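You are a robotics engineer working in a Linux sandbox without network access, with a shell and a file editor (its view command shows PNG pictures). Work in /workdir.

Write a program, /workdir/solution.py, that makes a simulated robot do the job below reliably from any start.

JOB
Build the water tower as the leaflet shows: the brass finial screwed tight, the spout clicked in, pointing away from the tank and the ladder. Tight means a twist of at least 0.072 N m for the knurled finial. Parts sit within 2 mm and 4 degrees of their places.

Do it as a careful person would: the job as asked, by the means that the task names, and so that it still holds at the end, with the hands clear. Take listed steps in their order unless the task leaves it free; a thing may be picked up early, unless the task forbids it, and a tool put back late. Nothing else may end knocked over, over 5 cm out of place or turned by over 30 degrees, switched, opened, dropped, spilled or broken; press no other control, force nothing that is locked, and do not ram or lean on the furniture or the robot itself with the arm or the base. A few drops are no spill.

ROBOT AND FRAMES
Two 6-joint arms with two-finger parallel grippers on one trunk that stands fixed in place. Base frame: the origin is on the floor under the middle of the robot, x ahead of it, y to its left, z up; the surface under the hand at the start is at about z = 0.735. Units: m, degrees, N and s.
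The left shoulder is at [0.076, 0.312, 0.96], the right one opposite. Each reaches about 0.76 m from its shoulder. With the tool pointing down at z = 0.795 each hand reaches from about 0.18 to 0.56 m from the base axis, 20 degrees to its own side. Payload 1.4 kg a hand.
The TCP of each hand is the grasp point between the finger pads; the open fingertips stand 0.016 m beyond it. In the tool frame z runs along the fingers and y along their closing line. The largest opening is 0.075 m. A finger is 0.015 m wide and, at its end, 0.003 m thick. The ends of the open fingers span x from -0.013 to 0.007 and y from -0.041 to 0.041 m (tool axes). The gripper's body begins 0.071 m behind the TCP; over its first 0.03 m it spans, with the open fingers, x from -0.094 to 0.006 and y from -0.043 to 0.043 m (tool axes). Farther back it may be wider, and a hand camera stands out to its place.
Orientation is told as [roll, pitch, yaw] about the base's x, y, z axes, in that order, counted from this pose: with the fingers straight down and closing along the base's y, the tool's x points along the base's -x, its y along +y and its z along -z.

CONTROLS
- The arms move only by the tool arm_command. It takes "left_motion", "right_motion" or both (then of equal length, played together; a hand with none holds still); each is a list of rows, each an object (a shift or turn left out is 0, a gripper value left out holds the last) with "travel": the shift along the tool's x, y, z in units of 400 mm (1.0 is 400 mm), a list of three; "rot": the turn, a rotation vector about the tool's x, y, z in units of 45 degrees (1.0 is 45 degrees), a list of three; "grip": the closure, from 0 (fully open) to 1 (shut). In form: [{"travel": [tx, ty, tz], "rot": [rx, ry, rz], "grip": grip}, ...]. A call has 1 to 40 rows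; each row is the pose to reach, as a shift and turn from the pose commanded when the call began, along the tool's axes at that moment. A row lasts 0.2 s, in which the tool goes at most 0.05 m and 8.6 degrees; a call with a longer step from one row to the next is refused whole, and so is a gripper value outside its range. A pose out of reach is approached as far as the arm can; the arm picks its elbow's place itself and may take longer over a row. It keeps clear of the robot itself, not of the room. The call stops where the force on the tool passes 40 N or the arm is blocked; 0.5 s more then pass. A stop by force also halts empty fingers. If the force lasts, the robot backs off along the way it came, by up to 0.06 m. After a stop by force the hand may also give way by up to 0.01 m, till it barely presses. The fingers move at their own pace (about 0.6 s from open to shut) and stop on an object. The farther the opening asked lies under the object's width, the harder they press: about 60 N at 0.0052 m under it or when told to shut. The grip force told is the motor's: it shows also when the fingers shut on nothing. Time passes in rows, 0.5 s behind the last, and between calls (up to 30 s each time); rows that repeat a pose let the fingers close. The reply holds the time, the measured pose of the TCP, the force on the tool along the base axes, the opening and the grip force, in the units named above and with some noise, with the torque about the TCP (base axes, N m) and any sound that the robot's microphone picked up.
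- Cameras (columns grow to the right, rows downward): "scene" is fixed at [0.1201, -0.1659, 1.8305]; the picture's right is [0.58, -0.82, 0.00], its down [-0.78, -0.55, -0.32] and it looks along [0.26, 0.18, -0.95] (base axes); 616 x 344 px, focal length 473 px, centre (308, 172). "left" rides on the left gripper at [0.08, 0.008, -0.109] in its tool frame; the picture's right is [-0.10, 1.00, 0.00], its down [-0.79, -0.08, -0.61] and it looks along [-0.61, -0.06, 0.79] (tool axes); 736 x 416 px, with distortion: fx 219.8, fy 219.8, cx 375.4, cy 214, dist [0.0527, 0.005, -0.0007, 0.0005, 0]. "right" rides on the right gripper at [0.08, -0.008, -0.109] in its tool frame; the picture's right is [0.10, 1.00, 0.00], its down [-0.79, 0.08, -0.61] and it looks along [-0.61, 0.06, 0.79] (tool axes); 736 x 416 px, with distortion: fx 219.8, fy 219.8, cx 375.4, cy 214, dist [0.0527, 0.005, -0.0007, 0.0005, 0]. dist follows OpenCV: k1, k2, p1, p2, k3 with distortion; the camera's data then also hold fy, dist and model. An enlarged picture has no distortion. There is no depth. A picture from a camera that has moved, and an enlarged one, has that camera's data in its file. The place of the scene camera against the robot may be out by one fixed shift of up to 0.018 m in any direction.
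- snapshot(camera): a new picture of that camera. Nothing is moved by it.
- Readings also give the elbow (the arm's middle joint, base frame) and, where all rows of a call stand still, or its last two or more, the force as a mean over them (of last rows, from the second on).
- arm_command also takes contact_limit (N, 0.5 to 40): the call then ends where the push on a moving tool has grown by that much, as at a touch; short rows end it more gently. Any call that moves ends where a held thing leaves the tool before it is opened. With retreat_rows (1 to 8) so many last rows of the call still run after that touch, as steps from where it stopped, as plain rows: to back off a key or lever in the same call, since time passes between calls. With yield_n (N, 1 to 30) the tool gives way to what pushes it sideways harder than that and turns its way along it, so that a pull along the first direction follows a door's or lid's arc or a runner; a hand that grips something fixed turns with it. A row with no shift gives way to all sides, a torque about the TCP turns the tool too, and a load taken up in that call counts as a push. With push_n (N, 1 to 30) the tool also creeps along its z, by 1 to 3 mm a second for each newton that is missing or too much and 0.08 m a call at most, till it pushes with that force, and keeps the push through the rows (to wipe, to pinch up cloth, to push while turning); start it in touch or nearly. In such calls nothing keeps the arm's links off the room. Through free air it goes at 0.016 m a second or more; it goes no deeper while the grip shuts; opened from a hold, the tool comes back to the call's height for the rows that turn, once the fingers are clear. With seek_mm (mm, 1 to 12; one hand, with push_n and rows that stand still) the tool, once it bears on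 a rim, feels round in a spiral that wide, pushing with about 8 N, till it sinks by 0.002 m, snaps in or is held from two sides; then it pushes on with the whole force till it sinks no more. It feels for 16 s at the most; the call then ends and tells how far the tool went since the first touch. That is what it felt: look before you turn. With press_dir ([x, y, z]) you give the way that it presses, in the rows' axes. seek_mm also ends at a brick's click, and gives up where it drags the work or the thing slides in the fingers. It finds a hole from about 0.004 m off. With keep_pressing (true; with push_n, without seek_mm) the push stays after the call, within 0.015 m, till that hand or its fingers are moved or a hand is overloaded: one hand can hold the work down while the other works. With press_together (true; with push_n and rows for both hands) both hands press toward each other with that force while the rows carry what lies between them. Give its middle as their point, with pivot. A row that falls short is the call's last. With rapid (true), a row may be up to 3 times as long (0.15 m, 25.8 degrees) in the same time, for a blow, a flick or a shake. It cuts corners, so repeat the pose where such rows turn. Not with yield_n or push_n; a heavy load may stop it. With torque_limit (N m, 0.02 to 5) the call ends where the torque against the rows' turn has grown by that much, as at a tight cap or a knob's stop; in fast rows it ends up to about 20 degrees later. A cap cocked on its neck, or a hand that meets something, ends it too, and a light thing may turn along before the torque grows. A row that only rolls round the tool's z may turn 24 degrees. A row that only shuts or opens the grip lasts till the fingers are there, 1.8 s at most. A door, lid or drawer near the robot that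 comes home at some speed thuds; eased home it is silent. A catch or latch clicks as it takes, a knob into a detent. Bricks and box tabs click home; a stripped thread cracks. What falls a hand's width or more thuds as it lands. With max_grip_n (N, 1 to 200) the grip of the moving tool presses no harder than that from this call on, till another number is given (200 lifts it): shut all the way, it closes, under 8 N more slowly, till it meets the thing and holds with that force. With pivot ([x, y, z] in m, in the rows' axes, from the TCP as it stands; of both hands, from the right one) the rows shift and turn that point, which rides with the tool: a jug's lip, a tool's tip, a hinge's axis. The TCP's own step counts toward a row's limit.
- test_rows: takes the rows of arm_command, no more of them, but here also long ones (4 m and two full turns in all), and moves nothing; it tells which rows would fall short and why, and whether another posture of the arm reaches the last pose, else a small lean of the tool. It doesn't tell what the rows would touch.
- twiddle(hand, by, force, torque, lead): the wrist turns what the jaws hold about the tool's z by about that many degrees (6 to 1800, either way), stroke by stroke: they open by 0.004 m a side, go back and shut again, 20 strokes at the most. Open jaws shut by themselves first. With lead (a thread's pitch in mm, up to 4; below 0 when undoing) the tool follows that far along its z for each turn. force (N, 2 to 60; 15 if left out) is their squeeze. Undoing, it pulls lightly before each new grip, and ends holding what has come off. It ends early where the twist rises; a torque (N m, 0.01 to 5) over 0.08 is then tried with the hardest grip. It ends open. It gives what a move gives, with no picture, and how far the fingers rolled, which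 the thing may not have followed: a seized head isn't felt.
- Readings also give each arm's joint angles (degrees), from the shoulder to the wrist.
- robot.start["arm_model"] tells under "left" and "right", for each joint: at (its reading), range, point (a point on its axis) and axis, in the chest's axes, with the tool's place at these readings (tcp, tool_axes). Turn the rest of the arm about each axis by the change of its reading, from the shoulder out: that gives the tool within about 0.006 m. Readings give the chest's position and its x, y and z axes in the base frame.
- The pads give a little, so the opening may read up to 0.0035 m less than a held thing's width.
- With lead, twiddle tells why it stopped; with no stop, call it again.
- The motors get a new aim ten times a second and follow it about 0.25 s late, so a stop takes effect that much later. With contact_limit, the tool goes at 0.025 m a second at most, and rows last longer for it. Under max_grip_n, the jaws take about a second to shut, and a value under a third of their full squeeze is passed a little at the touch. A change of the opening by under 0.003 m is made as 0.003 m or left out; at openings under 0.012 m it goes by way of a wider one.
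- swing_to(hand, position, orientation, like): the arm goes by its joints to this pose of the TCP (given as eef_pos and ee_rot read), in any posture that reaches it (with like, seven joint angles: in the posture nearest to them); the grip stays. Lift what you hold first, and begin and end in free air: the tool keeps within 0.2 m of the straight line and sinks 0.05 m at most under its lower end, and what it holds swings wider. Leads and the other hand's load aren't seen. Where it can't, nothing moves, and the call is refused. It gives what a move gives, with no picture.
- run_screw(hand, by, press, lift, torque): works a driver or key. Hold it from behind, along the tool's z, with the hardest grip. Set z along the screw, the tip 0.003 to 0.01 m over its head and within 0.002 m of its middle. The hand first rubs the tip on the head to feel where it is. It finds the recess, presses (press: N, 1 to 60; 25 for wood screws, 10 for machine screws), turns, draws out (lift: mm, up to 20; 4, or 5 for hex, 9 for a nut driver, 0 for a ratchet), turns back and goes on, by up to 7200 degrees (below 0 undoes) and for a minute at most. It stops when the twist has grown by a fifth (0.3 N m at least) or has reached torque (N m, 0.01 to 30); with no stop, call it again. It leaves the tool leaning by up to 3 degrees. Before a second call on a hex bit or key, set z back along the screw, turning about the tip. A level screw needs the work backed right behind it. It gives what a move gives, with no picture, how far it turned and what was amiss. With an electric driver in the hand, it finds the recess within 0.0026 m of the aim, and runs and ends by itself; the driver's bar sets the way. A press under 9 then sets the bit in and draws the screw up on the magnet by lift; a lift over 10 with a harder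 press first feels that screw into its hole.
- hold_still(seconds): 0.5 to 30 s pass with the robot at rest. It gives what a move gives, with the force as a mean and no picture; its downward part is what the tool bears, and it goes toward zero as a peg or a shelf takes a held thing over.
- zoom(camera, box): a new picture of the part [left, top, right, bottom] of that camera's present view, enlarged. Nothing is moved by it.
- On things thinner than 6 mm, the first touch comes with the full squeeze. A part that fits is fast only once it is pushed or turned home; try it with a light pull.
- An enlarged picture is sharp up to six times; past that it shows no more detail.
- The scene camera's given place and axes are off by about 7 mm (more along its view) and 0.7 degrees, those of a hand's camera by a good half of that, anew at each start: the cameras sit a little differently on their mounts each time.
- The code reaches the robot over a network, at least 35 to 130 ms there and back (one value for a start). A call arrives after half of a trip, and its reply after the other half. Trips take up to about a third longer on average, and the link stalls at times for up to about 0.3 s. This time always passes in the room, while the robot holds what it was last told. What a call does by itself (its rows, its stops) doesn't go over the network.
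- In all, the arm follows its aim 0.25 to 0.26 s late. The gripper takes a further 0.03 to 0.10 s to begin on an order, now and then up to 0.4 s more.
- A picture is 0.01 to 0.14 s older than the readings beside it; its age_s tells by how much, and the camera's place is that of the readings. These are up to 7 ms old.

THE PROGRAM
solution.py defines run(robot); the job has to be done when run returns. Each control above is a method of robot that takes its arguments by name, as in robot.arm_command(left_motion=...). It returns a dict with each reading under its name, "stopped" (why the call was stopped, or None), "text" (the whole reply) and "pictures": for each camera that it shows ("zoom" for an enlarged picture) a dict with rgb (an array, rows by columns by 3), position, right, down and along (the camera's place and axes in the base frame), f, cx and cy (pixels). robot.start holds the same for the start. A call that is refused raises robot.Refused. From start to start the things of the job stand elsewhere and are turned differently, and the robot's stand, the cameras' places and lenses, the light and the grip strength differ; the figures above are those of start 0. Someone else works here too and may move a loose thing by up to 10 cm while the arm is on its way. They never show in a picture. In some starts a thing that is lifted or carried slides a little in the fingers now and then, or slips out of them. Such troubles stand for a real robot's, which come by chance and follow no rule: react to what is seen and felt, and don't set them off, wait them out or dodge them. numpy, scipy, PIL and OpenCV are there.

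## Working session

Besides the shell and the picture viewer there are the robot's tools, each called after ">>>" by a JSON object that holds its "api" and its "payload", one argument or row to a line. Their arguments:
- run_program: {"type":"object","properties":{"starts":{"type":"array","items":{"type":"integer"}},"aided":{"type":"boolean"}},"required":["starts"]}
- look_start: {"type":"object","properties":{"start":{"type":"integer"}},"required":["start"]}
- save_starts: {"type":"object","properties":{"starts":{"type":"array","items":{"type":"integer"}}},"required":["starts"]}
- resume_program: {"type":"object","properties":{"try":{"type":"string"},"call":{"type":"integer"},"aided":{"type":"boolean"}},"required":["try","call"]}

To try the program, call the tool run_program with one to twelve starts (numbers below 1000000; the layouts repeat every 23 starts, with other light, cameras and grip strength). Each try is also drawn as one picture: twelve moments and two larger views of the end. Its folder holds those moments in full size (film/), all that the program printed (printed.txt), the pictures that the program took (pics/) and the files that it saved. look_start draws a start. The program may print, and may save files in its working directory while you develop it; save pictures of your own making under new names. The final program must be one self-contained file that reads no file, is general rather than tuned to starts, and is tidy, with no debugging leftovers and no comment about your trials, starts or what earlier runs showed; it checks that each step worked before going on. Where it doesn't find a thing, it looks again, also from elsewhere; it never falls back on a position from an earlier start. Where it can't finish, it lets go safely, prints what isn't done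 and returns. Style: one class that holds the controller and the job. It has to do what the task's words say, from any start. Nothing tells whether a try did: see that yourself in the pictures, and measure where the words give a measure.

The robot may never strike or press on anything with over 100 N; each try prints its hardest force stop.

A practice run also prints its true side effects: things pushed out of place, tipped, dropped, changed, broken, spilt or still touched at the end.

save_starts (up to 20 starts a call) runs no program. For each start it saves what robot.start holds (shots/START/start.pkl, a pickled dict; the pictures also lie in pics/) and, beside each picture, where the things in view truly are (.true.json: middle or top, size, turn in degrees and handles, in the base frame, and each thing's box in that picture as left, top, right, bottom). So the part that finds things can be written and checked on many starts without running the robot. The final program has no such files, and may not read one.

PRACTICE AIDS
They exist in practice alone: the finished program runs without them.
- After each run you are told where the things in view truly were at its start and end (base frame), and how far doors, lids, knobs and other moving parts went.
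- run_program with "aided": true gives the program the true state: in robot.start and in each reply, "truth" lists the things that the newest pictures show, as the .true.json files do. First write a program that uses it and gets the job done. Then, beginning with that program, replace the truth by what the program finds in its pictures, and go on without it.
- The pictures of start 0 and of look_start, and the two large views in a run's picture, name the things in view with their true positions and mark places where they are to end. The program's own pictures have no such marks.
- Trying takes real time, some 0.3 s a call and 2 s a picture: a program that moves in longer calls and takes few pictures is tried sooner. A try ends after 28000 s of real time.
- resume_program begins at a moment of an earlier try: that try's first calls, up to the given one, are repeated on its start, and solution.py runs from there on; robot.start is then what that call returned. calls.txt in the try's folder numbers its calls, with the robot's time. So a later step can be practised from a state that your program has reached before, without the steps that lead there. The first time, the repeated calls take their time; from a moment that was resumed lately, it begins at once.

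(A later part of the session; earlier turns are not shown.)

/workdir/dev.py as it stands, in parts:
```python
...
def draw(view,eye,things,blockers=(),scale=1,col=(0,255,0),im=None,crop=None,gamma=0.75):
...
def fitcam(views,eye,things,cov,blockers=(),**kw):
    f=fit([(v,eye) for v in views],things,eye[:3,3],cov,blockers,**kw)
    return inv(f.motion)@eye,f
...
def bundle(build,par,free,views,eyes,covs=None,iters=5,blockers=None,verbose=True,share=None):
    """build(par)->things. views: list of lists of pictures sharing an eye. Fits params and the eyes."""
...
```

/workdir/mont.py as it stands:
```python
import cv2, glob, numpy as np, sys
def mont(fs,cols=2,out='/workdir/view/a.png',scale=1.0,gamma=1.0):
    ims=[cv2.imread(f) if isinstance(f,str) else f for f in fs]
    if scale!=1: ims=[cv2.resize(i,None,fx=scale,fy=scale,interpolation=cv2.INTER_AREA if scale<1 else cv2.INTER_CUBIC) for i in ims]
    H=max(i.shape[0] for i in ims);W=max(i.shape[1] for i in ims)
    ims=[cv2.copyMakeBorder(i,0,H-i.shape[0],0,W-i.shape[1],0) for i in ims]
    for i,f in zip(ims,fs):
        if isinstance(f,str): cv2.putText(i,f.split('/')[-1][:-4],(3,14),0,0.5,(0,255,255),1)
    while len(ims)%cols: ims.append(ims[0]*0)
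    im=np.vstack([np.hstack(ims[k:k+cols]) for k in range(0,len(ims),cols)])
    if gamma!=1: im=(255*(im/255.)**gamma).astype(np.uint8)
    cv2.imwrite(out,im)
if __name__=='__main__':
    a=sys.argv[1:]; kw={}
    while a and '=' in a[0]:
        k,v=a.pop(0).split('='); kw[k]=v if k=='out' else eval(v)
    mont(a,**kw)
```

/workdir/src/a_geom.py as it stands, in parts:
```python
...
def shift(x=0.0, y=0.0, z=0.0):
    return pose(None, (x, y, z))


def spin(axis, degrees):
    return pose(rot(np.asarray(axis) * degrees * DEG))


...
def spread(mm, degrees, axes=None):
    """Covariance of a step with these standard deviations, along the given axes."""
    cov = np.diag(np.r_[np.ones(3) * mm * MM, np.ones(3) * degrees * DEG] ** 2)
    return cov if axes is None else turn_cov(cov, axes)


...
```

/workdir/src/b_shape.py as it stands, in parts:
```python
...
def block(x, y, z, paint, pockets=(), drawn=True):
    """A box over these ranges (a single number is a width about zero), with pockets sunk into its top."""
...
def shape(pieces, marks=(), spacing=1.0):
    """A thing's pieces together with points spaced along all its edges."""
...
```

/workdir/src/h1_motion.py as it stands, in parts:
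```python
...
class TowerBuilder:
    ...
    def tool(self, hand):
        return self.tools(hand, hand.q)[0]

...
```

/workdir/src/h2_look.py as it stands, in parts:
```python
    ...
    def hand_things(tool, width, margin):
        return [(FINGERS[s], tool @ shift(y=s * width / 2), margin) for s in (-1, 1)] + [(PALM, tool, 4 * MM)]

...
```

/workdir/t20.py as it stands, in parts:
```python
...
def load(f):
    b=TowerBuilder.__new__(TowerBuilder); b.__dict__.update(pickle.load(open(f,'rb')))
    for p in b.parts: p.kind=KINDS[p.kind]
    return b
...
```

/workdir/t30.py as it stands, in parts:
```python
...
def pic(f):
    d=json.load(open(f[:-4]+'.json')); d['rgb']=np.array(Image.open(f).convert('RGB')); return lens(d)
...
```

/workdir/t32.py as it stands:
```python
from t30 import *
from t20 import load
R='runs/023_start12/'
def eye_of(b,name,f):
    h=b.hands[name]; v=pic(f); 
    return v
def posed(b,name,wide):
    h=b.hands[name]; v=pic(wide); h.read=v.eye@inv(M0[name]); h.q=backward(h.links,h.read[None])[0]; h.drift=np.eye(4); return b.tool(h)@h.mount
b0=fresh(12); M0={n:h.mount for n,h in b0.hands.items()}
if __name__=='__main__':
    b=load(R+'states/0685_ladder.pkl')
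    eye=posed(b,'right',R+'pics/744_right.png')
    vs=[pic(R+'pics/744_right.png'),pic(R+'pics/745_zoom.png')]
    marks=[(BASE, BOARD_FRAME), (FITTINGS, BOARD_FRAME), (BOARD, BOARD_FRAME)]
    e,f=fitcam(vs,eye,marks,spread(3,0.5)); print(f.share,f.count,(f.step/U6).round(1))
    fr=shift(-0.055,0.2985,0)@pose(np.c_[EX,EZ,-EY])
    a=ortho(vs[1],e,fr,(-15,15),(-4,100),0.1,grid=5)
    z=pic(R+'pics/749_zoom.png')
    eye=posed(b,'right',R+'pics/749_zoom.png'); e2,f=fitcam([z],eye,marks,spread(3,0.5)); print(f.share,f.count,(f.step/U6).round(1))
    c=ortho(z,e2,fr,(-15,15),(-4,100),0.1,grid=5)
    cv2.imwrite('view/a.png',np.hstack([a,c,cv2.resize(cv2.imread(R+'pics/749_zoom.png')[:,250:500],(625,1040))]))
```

View /workdir/view/a.png

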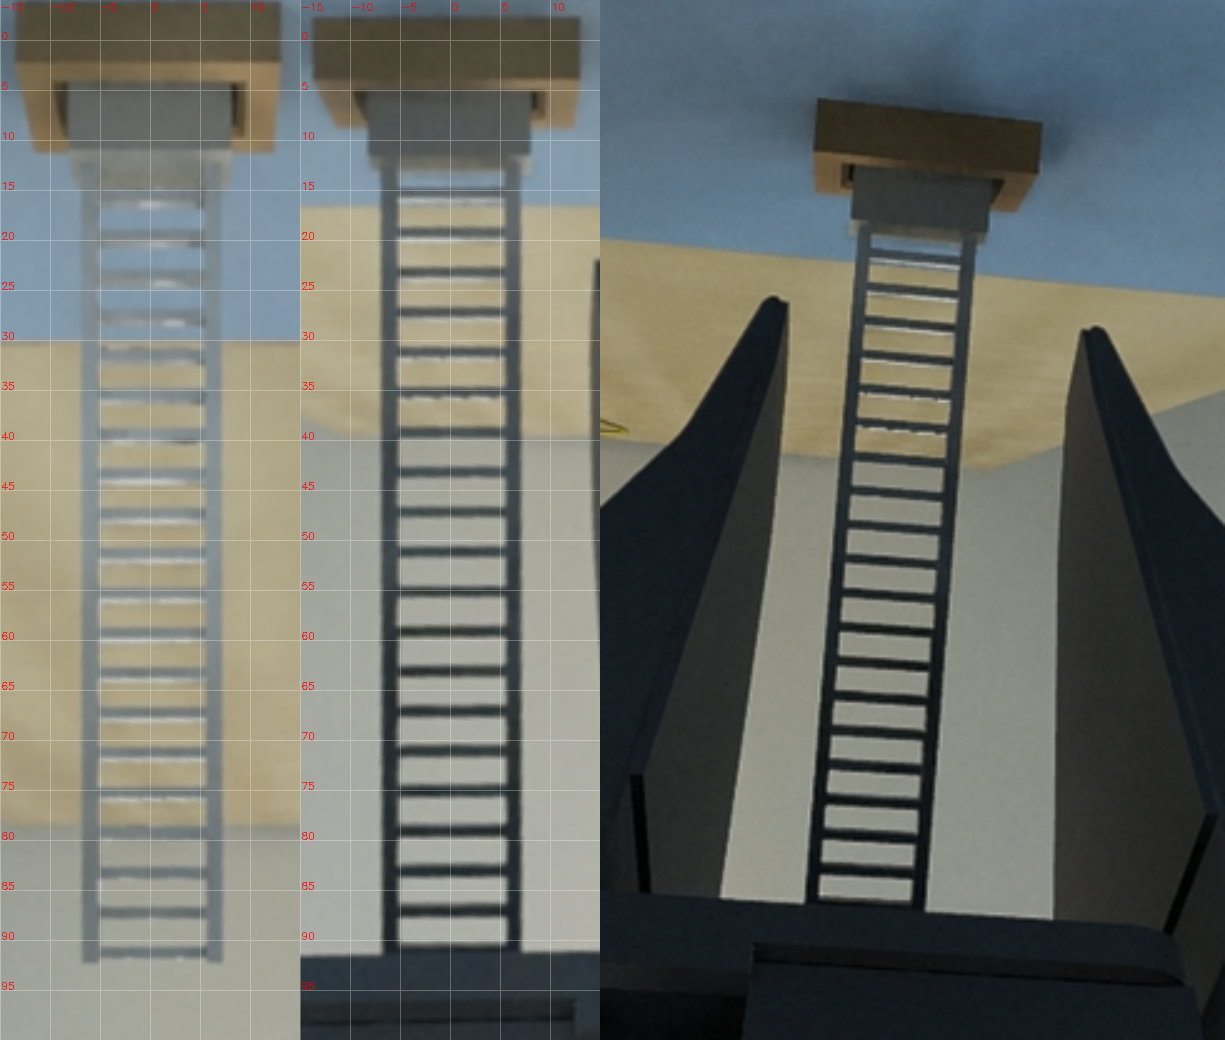

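```bash
cd /workdir && cat > t33.py <<'E'
from t32 import *
b=load(R+'states/0685_ladder.pkl')
def ladder(p):
    return shape([block(14,6,(0,1),'g'),block(p['bx'],p['by'],(1,p['bt']),'g')]+[block(sorted((s*p['ri'],s*p['ro'])),p['rd'],(p['bt'],92),'w') for s in(-1,1)]
      +[block(2*p['ri'],p['gd'],(p['g0']+4*k-p['gh']/2,p['g0']+4*k+p['gh']/2),'w') for k in range(20)])
par=dict(bx=16,by=8,bt=12,ri=5.4,ro=7,rd=3,gd=2,g0=15,gh=1)
marks=[(FITTINGS, BOARD_FRAME)]
views=[];eyes=[];bl=[]
L=ladder(par)
for f,T,w in [('745_zoom',shift(-.055,.3),.034),('749_zoom',shift(-.055,.3),.034),('777_zoom',shift(-.011,-.234)@spin(EZ,-165.5),.034),('781_zoom',shift(-.011,-.234)@spin(EZ,-165.5),.034),('785_zoom',shift(-.011,-.234)@spin(EZ,-165.5),.034),('771_zoom',shift(-.015,-.232)@spin(EZ,-165),.021)]:
    v=pic(R+f'pics/{f}.png'); eye=posed(b,'right',R+f'pics/{f}.png'); h=b.hands['right']; B=b.hand_things(b.tool(h),w,0.002)
    if T[1,3]>0: eye,g=fitcam([v],eye,marks,spread(3,.5),B); B=B+[(FITTINGS,BOARD_FRAME,0)]
    g=fit([(v,eye)],[(L,T)],T[:3,3],spread((3,3,.5),(.5,.5,2)),B,600)
    T=g.motion@T; print(f,round(g.share,2),g.count,(g.step/U6).round(1))
    views.append([v]); eyes.append(inv(T)@eye); bl.append([(s,inv(T)@fr,m) for s,fr,m in B])
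p,e=bundle(lambda p:[(ladder(p),np.eye(4))],par,list(par),views,eyes,[spread(1.5,.3)]*len(eyes),blockers=lambda j,e:bl[j],iters=5)
ims=[draw(v[0],ee,[(ladder(p),np.eye(4))],bb,scale=2,crop=20) for v,ee,bb in zip(views,e,bl)]
H=max(i.shape[0] for i in ims); cv2.imwrite('view/a.png',np.hstack([np.pad(i,((0,H-i.shape[0]),(0,0),(0,0))) for i in ims]))
E
time python3 t33.py
```

```text
745_zoom 0.83 600 [-0.  -0.2  0.2 -0.1  0.3  1.1]
749_zoom 0.88 600 [ 0.  -0.7  0.  -0.9  0.1  2. ]
777_zoom 0.73 569 [-0.6  0.9  1.2  0.1 -0.1 -0.7]
781_zoom 0.71 560 [-0.7  0.8  1.1  0.2 -0.1 -0.9]
785_zoom 0.75 509 [-0.8 -1.7 -0.5 -0.1 -0.1 -0.7]
771_zoom 0.71 600 [ 3.2 -1.8 -1.5 -0.5 -0.4  0.5]
bx=16.12(0.07) by=7.91(0.07) bt=12.05(0.15) ri=5.37(0.01) ro=7.01(0.01) rd=2.75(0.10) gd=1.65(0.03) g0=15.02(0.14) gh=1.07(0.02)
[(0.82, 0.31), (0.92, 0.35), (0.73, 0.42), (0.75, 0.44), (0.77, 0.49), (0.71, 0.38)]
real	0m5.020s
user	0m8.578s
sys	0m0.175s
```

View /workdir/view/a.png

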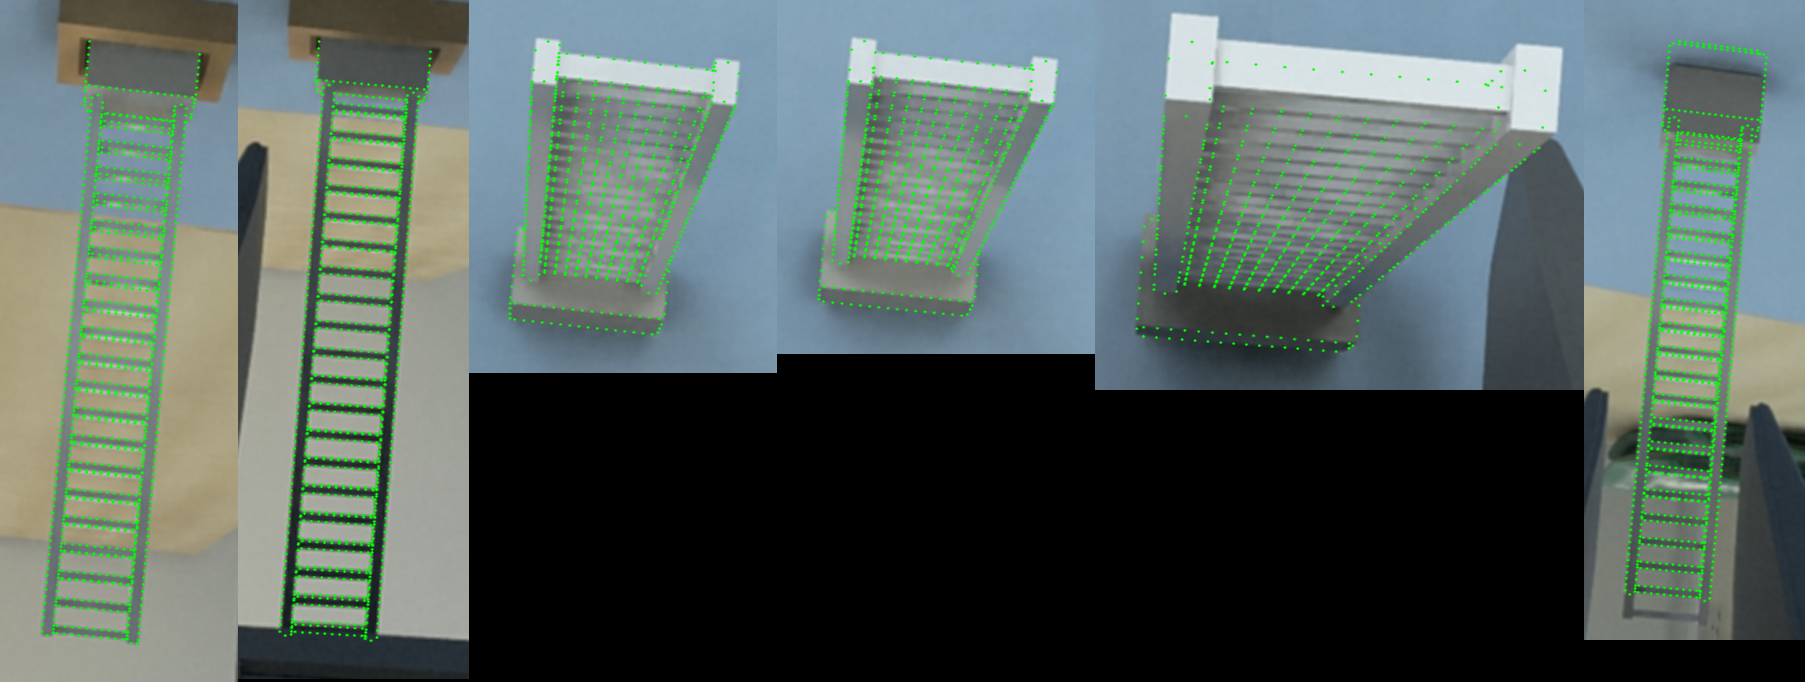

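```bash
cd /workdir && cat > t33.py <<'E'
from t32 import *
b=load(R+'states/0685_ladder.pkl')
def ladder(p,drawn=(19,)):
    return shape([block(14,6,(0,1),'g'),block(p['bx'],p['by'],(1,p['bt']),'g')]+[block(sorted((s*p['ri'],s*p['ro'])),p['rd'],(p['bt'],92),'w') for s in(-1,1)]
      +[block(2*p['ri'],p['gd'],(p['g0']+4*k-p['gh']/2,p['g0']+4*k+p['gh']/2),'w',drawn=k in drawn) for k in range(20)])
par=dict(bx=16,by=8,bt=12,ri=5.4,ro=7,rd=2.8,gd=1.6,g0=15,gh=1)
marks=[(FITTINGS, BOARD_FRAME)]
views=[];eyes=[];bl=[]
L=ladder(par)
for f,T,w in [('745_zoom',shift(-.055,.3),.034),('749_zoom',shift(-.055,.3),.034),('777_zoom',shift(-.011,-.234)@spin(EZ,-165.5),.034),('781_zoom',shift(-.011,-.234)@spin(EZ,-165.5),.034),('785_zoom',shift(-.011,-.234)@spin(EZ,-165.5),.034),('771_zoom',shift(-.015,-.232)@spin(EZ,-165),.021)]:
    v=pic(R+f'pics/{f}.png'); eye=posed(b,'right',R+f'pics/{f}.png'); h=b.hands['right']; B=b.hand_things(b.tool(h),w,0.002)
    if T[1,3]>0: eye,g=fitcam([v],eye,marks,spread(3,.5),B); B=B+[(FITTINGS,BOARD_FRAME,0)]
    t=time.time();g=fit([(v,eye)],[(L,T)],T[:3,3],spread((3,3,3),(.5,.5,2)),B,320); t=time.time()-t
    g0=fit([(v,eye)],[(SHAPES['ladder'],T)],T[:3,3],spread((3,3,3),(.5,.5,2)),B,320)
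    T=g.motion@T; print(f,round(g.share,2),g.count,(g.step/U6).round(1),f'{t:.1f}s   old',round(g0.share,2),(g0.step/U6).round(1))
    views.append([v]); eyes.append(inv(T)@eye); bl.append([(s,inv(T)@fr,m) for s,fr,m in B])
p,e=bundle(lambda p:[(ladder(p),np.eye(4))],par,list(par),views,eyes,[spread(1.5,.3)]*len(eyes),blockers=lambda j,e:bl[j],iters=5)
ims=[draw(v[0],ee,[(ladder(p),np.eye(4))],bb,scale=2,crop=20) for v,ee,bb in zip(views,e,bl)]
H=max(i.shape[0] for i in ims); cv2.imwrite('view/a.png',np.hstack([np.pad(i,((0,H-i.shape[0]),(0,0),(0,0))) for i in ims]))
E
time python3 t33.py
```

```text
745_zoom 0.82 319 [-0.  -0.3  0.3  0.2  0.3  1.2] 0.1s   old 0.79 [-0.  -0.5  0.4  0.1  0.3  1.1]
749_zoom 0.77 319 [-0.  -0.2 -0.  -0.7  0.1  2. ] 0.2s   old 0.79 [-0.   0.   1.5 -0.2  0.1  2.3]
777_zoom 0.86 221 [-0.7  1.1  1.5  0.1 -0.1 -0.5] 0.1s   old 0.72 [-0.7  1.1  1.3  0.2 -0.1 -0.6]
781_zoom 0.86 217 [-0.7  0.9  1.3  0.1 -0.1 -0.7] 0.0s   old 0.76 [-0.7  0.9  1.3  0.1 -0.1 -0.5]
785_zoom 0.83 192 [-0.9 -1.5  2.2  0.1 -0.1 -1. ] 0.1s   old 0.74 [-0.8 -1.5  1.8  0.1 -0.1 -0.8]
771_zoom 0.77 319 [ 3.  -1.2  2.5  0.2 -0.1  0.2] 0.2s   old 0.73 [ 3.  -1.1  2.5  0.2 -0.1 -0.1]
bx=16.04(0.06) by=7.98(0.10) bt=12.07(0.10) ri=5.37(0.01) ro=7.00(0.02) rd=3.04(0.04) gd=1.67(0.03) g0=15.01(0.10) gh=1.09(0.07)
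[(0.81, 0.19), (0.77, 0.29), (0.84, 0.17), (0.84, 0.21), (0.88, 0.17), (0.77, 0.3)]
real	0m4.207s
user	0m7.099s
sys	0m0.187s
```

View /workdir/view/a.png

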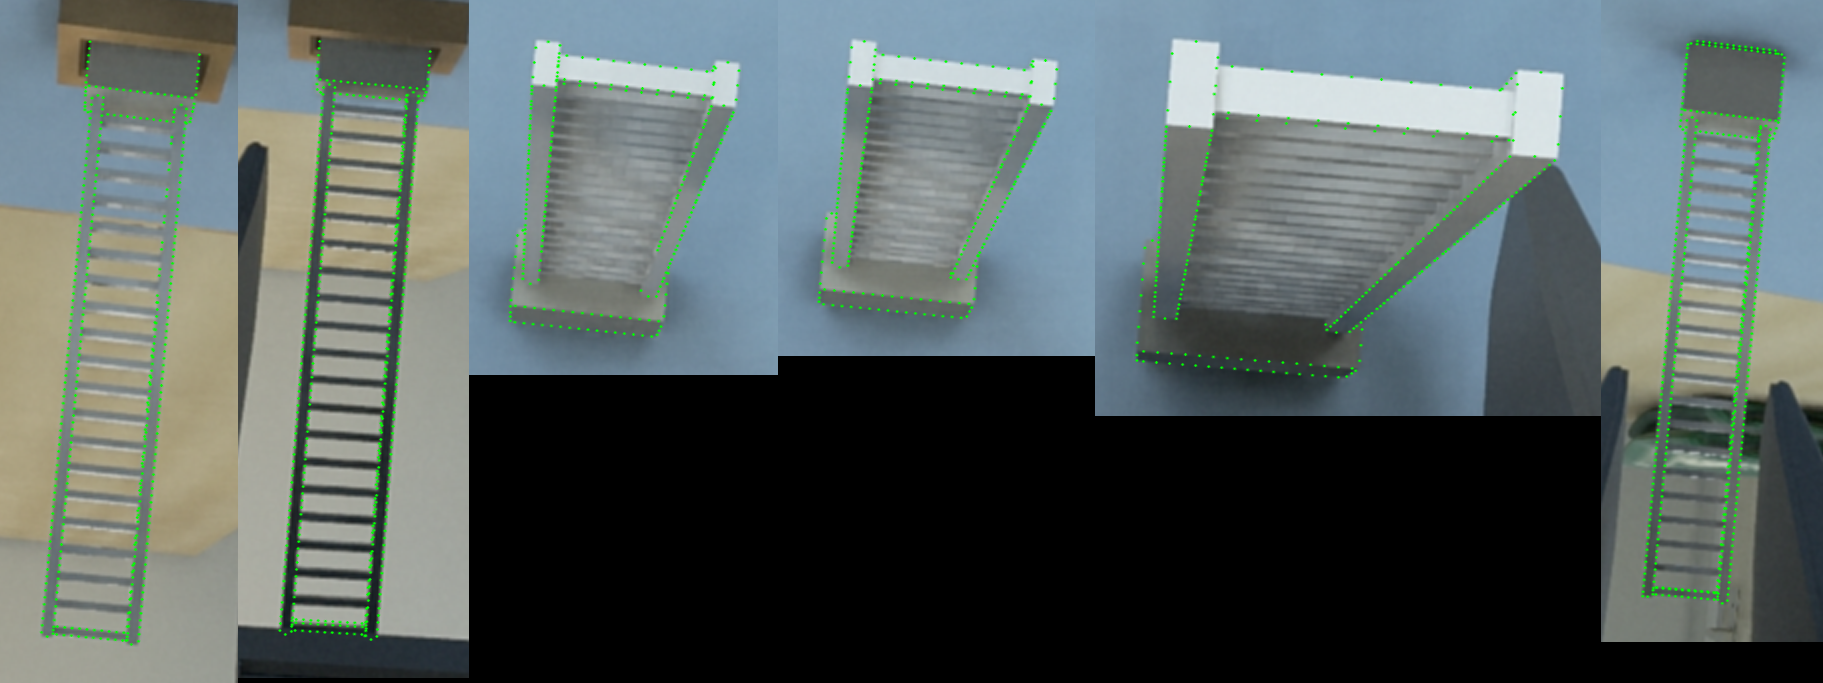

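```bash
cd /workdir && F=runs/023_start12/fits; python3 mont.py cols=2 $F/0693_002_refit.jpg $F/0697_003_check_hold.jpg $F/0702_004_check_hold.jpg $F/0788_043_refit.jpg
```

```text
(no output)
```

View /workdir/view/a.png

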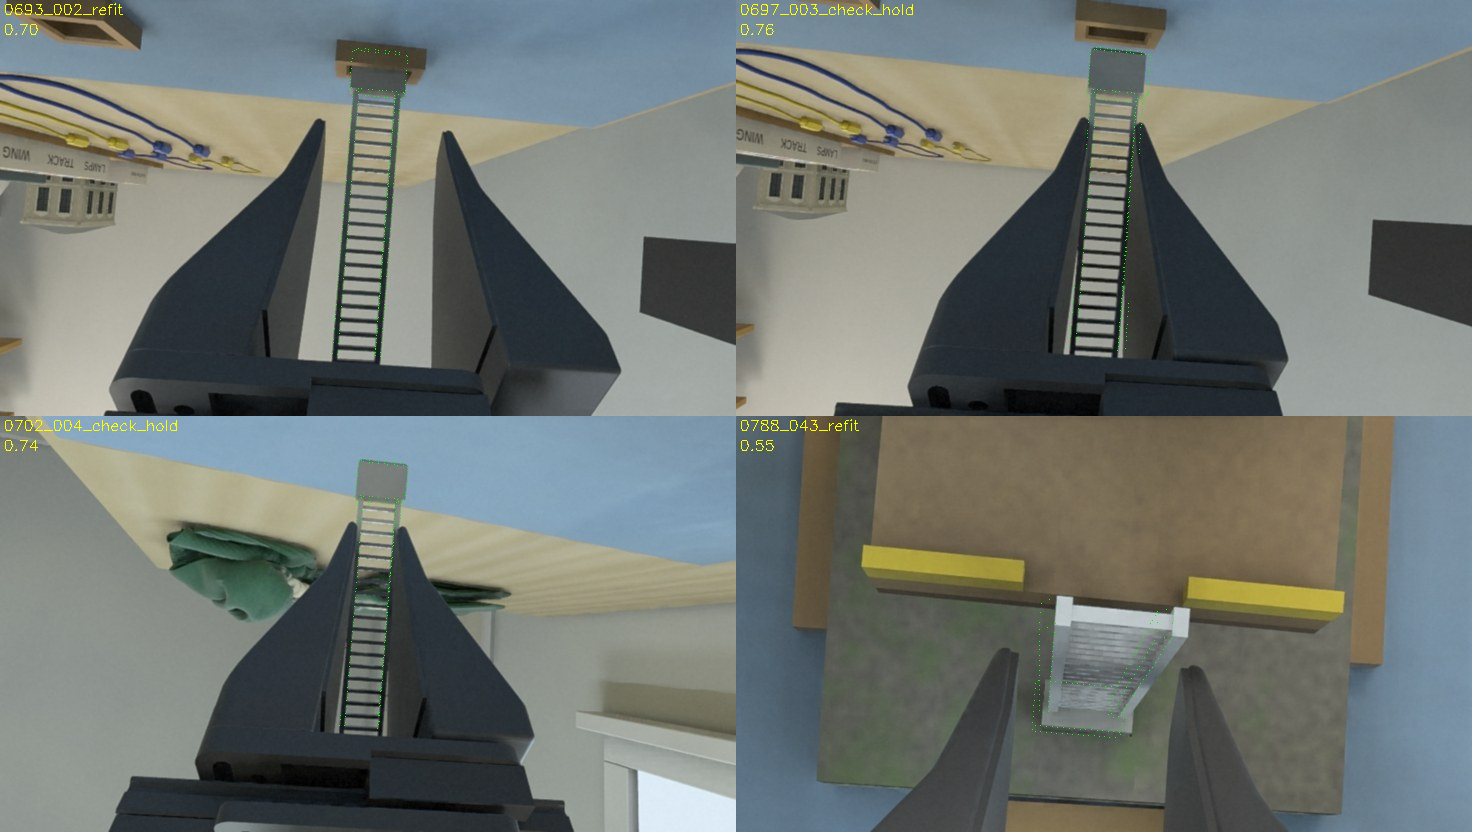

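```bash
cd /workdir && cat runs/023_start12/log.txt | cut -c1-150 | awk -F'[][]' '$2>=829 && $2<=924' | grep -v "trim\|register\|fit look"; cat offline.py t23.py
```

```text
[829]   fit refit 0.67/569 [-0.7  0.5 -0.  -0.1 -1.3 -0.3] sd [0.  0.  0.1 0.1 0.  0.3]
[829] PLAN spout left take az58/t-35 (-139.5,161.1,7.4;t90.1,y-26.9) w4 1.1s
[830] travel r n24 lag [ 1.4  0.2 -2.7  0.4 -0.3 -0.4] F [ 0.8  0.1 -1.4] w21.1 tcp [-209.2 -341.3  253.7]
[831] set_jaws l n1 lag [ 0.1 -0.5  0.4  0.  -0.1  0. ] F [ 0.4 -0.2 -0.4] w14.8 tcp [-108.1   -8.2   68.6]
[832] travel l n25 lag [ 0.2 -0.6 -0.8  0.2 -0.5 -0.3] F [-2.9  1.   1.2] w14.8 tcp [-107.5  210.5   61.4]
[834]   fit refit 0.82/313 [ 0.2 -0.5  1.3  0.4  0.8  0.1] sd [0.  0.1 0.3 0.4 0.3 0.1]
[836] pick l n4 lag [ 0.2  1.4  0.1  0.2 -0.3  0.2] F [-1.4  0.2  2.1] w14.8 tcp [-112.3  204.3   33.9]
[837] pick l n4 lag [ 1.   0.9 -0.1  0.3 -0.4  0.2] F [0.2 0.2 1.6] w14.8 tcp [-114.2  200.1   20.4]
[838]   fit refit 0.85/313 [-0.1  0.2  0.2  0.1  0.1 -0.1] sd [0.  0.  0.2 0.3 0.2 0.1]
[840] set_jaws l n4 lag [ 0.6 -0.5  0.3  0.1 -0.1  0.4] F [0.1 0.5 0.6] w2.7 tcp [-115.3  198.2   20.3]
[841] pick l n5 lag [-0.1 -0.4 -0.7  0.1 -0.   0.4] F [-0.9 -0.1 -2.9] w2.7 part (-140.3,159.8,23.5;t90.3,y-19.3)
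[842]   fit check_hold 0.86/266 [-0.1  0.4  0.5  0.1 -0.2  0.1] sd [0.1 0.1 0.4 0.4 0.3 0.1]
[843] pick l n5 lag [-0.4 -1.1 -0.9 -0.2  0.1  0.4] F [-1.  -0.1 -1.9] w2.7 part (-134.3,167.7,56.9;t90.6,y-6.2)
[843] PLAN spout left put az-90/t55 (-55.0,215.0,0.0;t0.0,y90.0) w4 1.1s
[844] travel l n32 lag [-0.5  0.9 -1.9  0.4  0.4  0.4] F [ 2.5 -0.1 -1.5] w2.7 part (-55.8,232.5,45.1;t0.5,y90.4)
[846]   fit check_hold 0.78/265 [ 0.1 -0.6 -0.3 -2.3  0.4  0.4] sd [0.1 0.4 0.1 0.5 0.1 0.2]
[847] set_jaws r n1 lag [ 0.2  0.2 -1.5  0.1 -0.2 -0.2] F [ 1.5 -2.   1.4] w74.9 tcp [-210.  -341.3  254.1]
[848] travel r n25 lag [-2.7 -1.2 -1.1 -0.1  0.   0.4] F [-0.4 -1.1  1.1] w74.9 tcp [-155.9  164.4  136.1]
[850] set_down l n5 lag [-0.4 -0.9  1.7 -0.3 -0.2 -0.1] F [-0.3  1.4  2.3] w2.7 part (-55.2,213.9,17.7;t0.4,y89.9)
[851] lower l n2 lag [-0.1 -1.5  2.4 -0.3 -0.3 -0.2] F [0.1 0.5 2.7] w2.7 part (-54.9,213.3,13.4;t0.4,y89.8)
[852]   fit check_hold 0.75/259 [ 0.2 -1.1 -0.3 -2.2  0.6  0.2] sd [0.1 0.5 0.1 0.6 0.1 0.2]
[853]   fit measure 0.83/226 [ 0.1  0.8 -0.2 -0.1  0.   0. ] sd [0.2 0.2 0.2 0.2 0.  0. ]
[858]   fit check_hold 0.76/263 [-0.  -0.6  0.2  0.3  0.7  0.4] sd [0.1 0.4 0.1 0.5 0.1 0.2]
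[859]   fit measure 0.76/229 [-0.   0.5 -0.1 -0.3 -0.   0. ] sd [0.2 0.2 0.2 0.2 0.  0. ]
[864] bear l n30 lag [ 1.  -1.7  1.4 -1.  -0.3 -0.4] F [ 3.5  0.5 -1.7] w2.7 part (-55.7,215.3,0.4;t0.3,y89.9)
[865] has_sunk l n1 lag [ 0.7  0.2  0.2 -0.1 -0.3  0.1] F [ 2.  -0.9 -0.7] w2.7 part (-54.7,215.4,0.5;t0.4,y90.0)
[866]   fit check_hold 0.65/265 [-0.2 -1.9 -0.1 -0.2  0.8  0.3] sd [0.1 0.4 0.1 0.5 0.1 0.2]
[867] lower l n2 lag [ 1.1  0.4  1.2 -0.1 -0.4  0.2] F [-0.4  0.6  3.8] w2.7 part (-54.2,215.6,-0.4;t0.4,y90.1)
[868] set_jaws l n1 lag [ 1.   0.6  1.3 -0.1 -0.3  0.2] F [-2.6 -1.   0.9] w12.9 tcp [-54.7 228.7  45.6]
[869] release l n4 lag [ 0.1  0.4 -1.6 -0.   0.3  0.4] F [-0.5 -0.2 -1.5] w12.9 tcp [-54.5 235.7  57.4]
[870] release l n4 lag [ 0.1  0.2 -0.9 -0.2  0.1  0.3] F [ 3.3 -0.5 -0.4] w12.9 tcp [-54.6 248.9  84.8]
[872]   fit refit 0.72/573 [ 0.5 -0.5  0.2 -0.3  0.4  2.1] sd [0.  0.1 0.  0.3 0.1 0.2]
[872] PLAN spout left take az2/t50 (-54.7,214.9,0.1;t0.5,y92.1) w12 0.2s
[873] travel r n25 lag [-0.4 -1.3 -2.5 -0.2  0.3 -0.3] F [ 1.8 -1.7  1.3] w74.9 tcp [-211.1 -342.7  253.9]
[874] set_jaws l n1 lag [ 0.3 -0.5  0.3 -0.1 -0.  -0.1] F [-2.9 -0.5  0.2] w32.0 tcp [-54.9 246.7  85.9]
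[875] travel l n23 lag [-0.5 -0.3  0.5 -0.   0.3 -0.6] F [-0.2  1.9  1.7] w32.0 tcp [-84.6 214.   67.1]
[877]   fit refit 0.72/263 [ 0.4 -0.5  0.1 -0.2  0.1  2. ] sd [0.4 0.  0.2 0.1 0.2 0.1]
[879] pick l n4 lag [-0.2  1.   1.3 -0.3 -0.2  0.4] F [-2.2  0.7  3.1] w32.0 tcp [-71.7 215.5  40.6]
[880] pick l n4 lag [ 0.1  0.9  0.5 -0.4 -0.1  0.5] F [-1.4  1.   2. ] w32.0 tcp [-65.1 215.5  27.2]
[881]   fit refit 0.65/246 [ 1.1 -0.  -0.2  0.2 -0.1  0. ] sd [0.5 0.  0.1 0.1 0.1 0.1]
[884] set_jaws l n4 lag [ 0.2 -0.4  1.1 -0.4 -0.2  0.2] F [-0.7 -0.8  0.4] w11.3 tcp [-64.7 214.9  24.9]
[885] pick l n4 lag [ 0.2 -0.3 -0.4 -0.4 -0.2  0.2] F [ 0.3  1.  -3.5] w11.3 part (-54.7,215.4,13.6;t0.1,y91.7)
[886]   fit check_hold 0.74/195 [ 0.7  0.3  1.  -0.6  0.2 -1.3] sd [0.5 0.  0.1 0.1 0.2 0.1]
[887] pick l n5 lag [ 0.2 -1.6 -0.  -0.4 -0.2 -0.1] F [ 2.5 -1.8 -2.3] w11.3 part (-68.7,213.6,46.7;t0.3,y91.4)
[887] PLAN spout left put az-90/t50 (0.4,43.5,72.9;t0.0,y0.2) w12 0.0s
[888] travel l n21 lag [ 1.7  0.   2.5 -0.1 -0.6  0.6] F [-5.7  0.6  0.1] w11.3 part (2.4,58.3,121.9;t0.6,y0.8)
[890]   fit check_hold 0.76/202 [-0.1  0.8  0.   0.   0.5 -0.8] sd [0.  0.5 0.1 0.2 0.1 0.1]
[891] set_jaws r n1 lag [-0.7 -0.6 -1.8 -0.1  0.2 -0.2] F [ 0.8 -0.6  0.2] w74.9 tcp [-211.5 -342.4  253.9]
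[892] travel r n21 lag [-1.7  0.6 -0.5 -0.   0.2  0.3] F [-0.2  0.3  1. ] w74.9 tcp [-112.    50.4  151.1]
[895] set_down l n5 lag [ 0.   1.3  0.7 -0.1 -0.2  0.1] F [-5.6  3.8 -0.1] w10.9 part (0.5,44.7,88.6;t0.2,y0.3)
[896] lower l n1 lag [ 0.2  1.3  2.5 -0.1 -0.1  0. ] F [-0.3  0.4  1.7] w10.9 part (0.7,44.8,86.5;t0.2,y0.2)
[897]   fit check_hold 0.72/159 [-0.2 -0.9 -0.2  0.4  0.5 -0.5] sd [0.  0.6 0.1 0.2 0.1 0.1]
[898]   fit measure 0.81/100 [-0.3  1.9  0.1 -0.2 -0.   0. ] sd [0.2 0.  0.1 0.1 0.  0. ]
[903]   fit check_hold 0.71/157 [ 0.2 -1.3 -0.   0.3  0.4 -0.5] sd [0.  0.6 0.1 0.2 0.1 0.1]
[904]   fit measure 0.81/97 [-0.2  1.1  0.2 -0.4 -0.   0. ] sd [0.2 0.  0.1 0.1 0.  0. ]
[908] bear l n28 lag [ 1.5 -1.3  4.3 -1.1 -0.7 -0.2] F [-5.   2.9 -0.4] w10.9 part (0.3,44.6,74.4;t0.3,y0.3)
[909] has_sunk l n1 lag [ 0.2 -0.1  0.7 -0.1 -0.1 -0. ] F [ 1.2 -1.  -0.6] w10.9 part (0.6,44.6,75.1;t0.5,y0.3)
[910]   fit check_hold 0.74/152 [ 0.2  0.   0.2 -0.3  0.5 -0.4] sd [0.  0.8 0.1 0.2 0.1 0.1]
[911] set_jaws l n4 lag [ 0.2 -0.1  0.8 -0.1 -0.1  0.1] F [ 0.7 -0.2 -1.3] w10.9 part (0.6,44.6,75.2;t0.5,y0.4)
[912] bear l n8 lag [ 2.5 -4.6  8.7 -2.  -1.1 -0.6] F [-3.9  2.3  4.1] w10.9 part (-0.2,43.5,72.4;t0.4,y0.2)
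[913] bear l n8 lag [ 5.9 -8.8 16.  -3.6 -1.7 -1.1] F [-3.5  2.7  8.3] w10.9 part (-0.5,44.2,70.7;t0.7,y0.1)
[914] bear l n8 lag [  8.7 -13.8  23.4  -5.4  -2.8  -1.6] F [-3.8  5.3 14. ] w10.9 part (-1.1,44.2,69.3;t0.8,y0.2)
[915] bear l n8 lag [ 11.7 -18.5  29.6  -7.   -3.7  -2.2] F [ 0.3  3.  18.5] w10.9 part (-1.9,44.6,66.9;t1.0,y0.1)
[916] bear l n7 lag [ 14.7 -24.1  36.4  -8.7  -4.4  -2.8] F [-2.5  4.8 21.4] w10.9 part (-3.0,44.4,65.3;t1.3,y-0.1)
[917] bear l n18 lag [-0.7 -0.8  0.2 -0.7  0.  -0.2] F [ 5.7 -1.7 -0.6] w10.9 part (-0.3,42.3,73.1;t0.7,y0.1)
[918] lower l n2 lag [-0.9 -0.8  1.3 -0.7  0.1 -0.2] F [ 5.3 -1.1  0.1] w10.9 part (-0.4,42.5,72.7;t0.7,y0.1)
[919] set_jaws l n1 lag [-0.8  0.1  0.6 -0.6  0.2 -0.1] F [ 3.4 -2.2 -0.2] w19.1 tcp [-0.2 53.9 96.7]
[920] release l n4 lag [ 0.4  0.2 -1.5 -0.1  0.   0.5] F [ 4.  -2.7  0. ] w19.1 tcp [  0.1  59.7 109.4]
[921] release l n4 lag [ 0.7  0.9 -1.5  0.1  0.2  0.3] F [-0.4 -0.5 -2.1] w19.1 tcp [  0.5  73.3 136.5]
[923]   fit refit 0.79/442 [ 0.6 -0.1 -0.  -0.2  0.1 -0.6] sd [0.1 0.  0.  0.1 0.3 0.2]
[923] PLAN spout left take az-90/t60 (0.8,43.2,72.9;t0.2,y-0.4) w12 0.5s
[924] travel r n20 lag [-0.6  0.3 -1.4 -0.2 -0.1 -0.2] F [ 2.4 -1.1  1.3] w74.9 tcp [-211.4 -341.3  255. ]
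from dev import *
def true_pose(n,c,yaw,tilt):
    P=shift(*c)@spin(EZ,yaw)
    if n=='spout': return P@shift(0.0155,0.022)@pose(np.c_[EZ,-EX,-EY])
    if n=='finial': return settled(KINDS[n],P@shift(0,0.0125)@pose(np.c_[EX,EZ,-EY]))
    z=-0.009 if c[2]<0.025 and n=='shaft' else 0
    return shift(c[0],c[1],z)@spin(EZ,yaw+(90 if n=='deck' else 0))
def make(i):
    s=pickle.load(open(f'shots/{i}/start.pkl','rb')); O,T=truth_of(i)
    b=TowerBuilder(SimpleNamespace(start=s)); b.stand=shift(*-O)
    for n,c,y,t in T:
        if n not in('leg','ladder'): b.named(n).pose=true_pose(n,c,y,t)
    for h in b.hands.values():
        side=1 if h.name=='left' else -1
        h.q=backward(h.links,(shift(0.25,side*0.47,1.0)@leaning(side*40,15))[None])[0]
    return b
def desc(T):
    az=heading(np.cross(T[:3,1],EZ)); a=np.array([np.cos(az*DEG),np.sin(az*DEG),0])
    return f"az{az:.0f}/t{np.arctan2(T[:3,2]@a,-T[2,2])/DEG:.0f}"+(f"/l{np.arcsin(T[2,1])/DEG:.0f}" if abs(T[2,1])>0.05 else '')
def simulate(b,only=None):
    out=[]
    for p in b.parts:
        t=time.time(); s=''
        if only is None or p.kind.name in only:
          try:
            for k in range(5):
                h,st,T,w=b.plan(p); h.part=p; h.hold=inv(T)@p.pose; h.span=w
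                h2,st,T2,w=b.plan(p); h.part=None; p.pose=T2@h.hold
                s+=f" {h.name[0]}:{desc(T)}>{desc(T2)}"+(f" w{w*1000:.0f}" if p.kind.name in('ladder','spout') else '')+(f" h{inv(h.hold)[2,3]*1000:.0f}" if st.seat else f"@{st.pose[0,3]*1000:.0f},{st.pose[1,3]*1000:.0f}")
                if st.seat: break
          except RuntimeError as e: s+=' FAIL '+str(e)
          out.append(f"{p.kind.name}{s} ({time.time()-t:.0f}s)")
        for h in b.hands.values(): h.part=None
        p.pose=b.seat_of(p) if p.kind.name!='leg' or p.pose[2,3]<0.004 else p.pose; p.fitted=True
    return out
if __name__=='__main__':
    for i in eval(sys.argv[1]):
        b=make(i); print(i,-b.stand[:2,3],' | '.join(simulate(b,sys.argv[2:] or None)),flush=True)
from offline import *
import offline
def sim(b,names):
    out=[]
    for p in b.parts:
        t=time.time(); s=''
        if p.kind.name in names:
          try:
            for k in range(5):
                h,st,T,w=b.plan(p); h.part=p; h.hold=inv(T)@p.pose; h.span=w
                bi=max(bite(f,inv(h.hold)) for f in [p.kind.faces[np.abs(p.kind.widths-w).argmin()]] for f in [carry(tw,f) for tw in p.kind.twins])
                fl=wall_clearance(hand_solid(opening_for(w)),T[None],[np.array([[0,0,1,-ground(p.pose[:3,3])]])])[0]/MM
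                h2,st,T2,w=b.plan(p); h.part=None; p.pose=T2@h.hold
                s+=f" {h.name[0]}:{desc(T)}>{desc(T2)} b{bi:.1f} f{fl:.1f}"+(f" w{w*1000:.0f}" if p.kind.name in('ladder','spout') else '')+('' if st.seat else f"@{st.pose[0,3]*1000:.0f},{st.pose[1,3]*1000:.0f}")
                if st.seat: break
          except RuntimeError as e: s+=' FAIL '+str(e)
          out.append(f"{p.kind.name}{s} ({time.time()-t:.0f}s)")
        for h in b.hands.values(): h.part=None
        p.pose=b.seat_of(p); p.fitted=True
    return out
for i in eval(sys.argv[1]):
    b=make(i); print(i,-b.stand[:2,3].round(3),' | '.join(sim(b,sys.argv[2:])),flush=True)
```

```bash
cd /workdir && P=runs/023_start12/pics; python3 mont.py cols=2 $P/893_zoom.png $P/897_zoom.png $P/913_zoom.png $P/932_zoom.png $P/937_zoom.png $P/958_zoom.png
```

```text
(no output)
```

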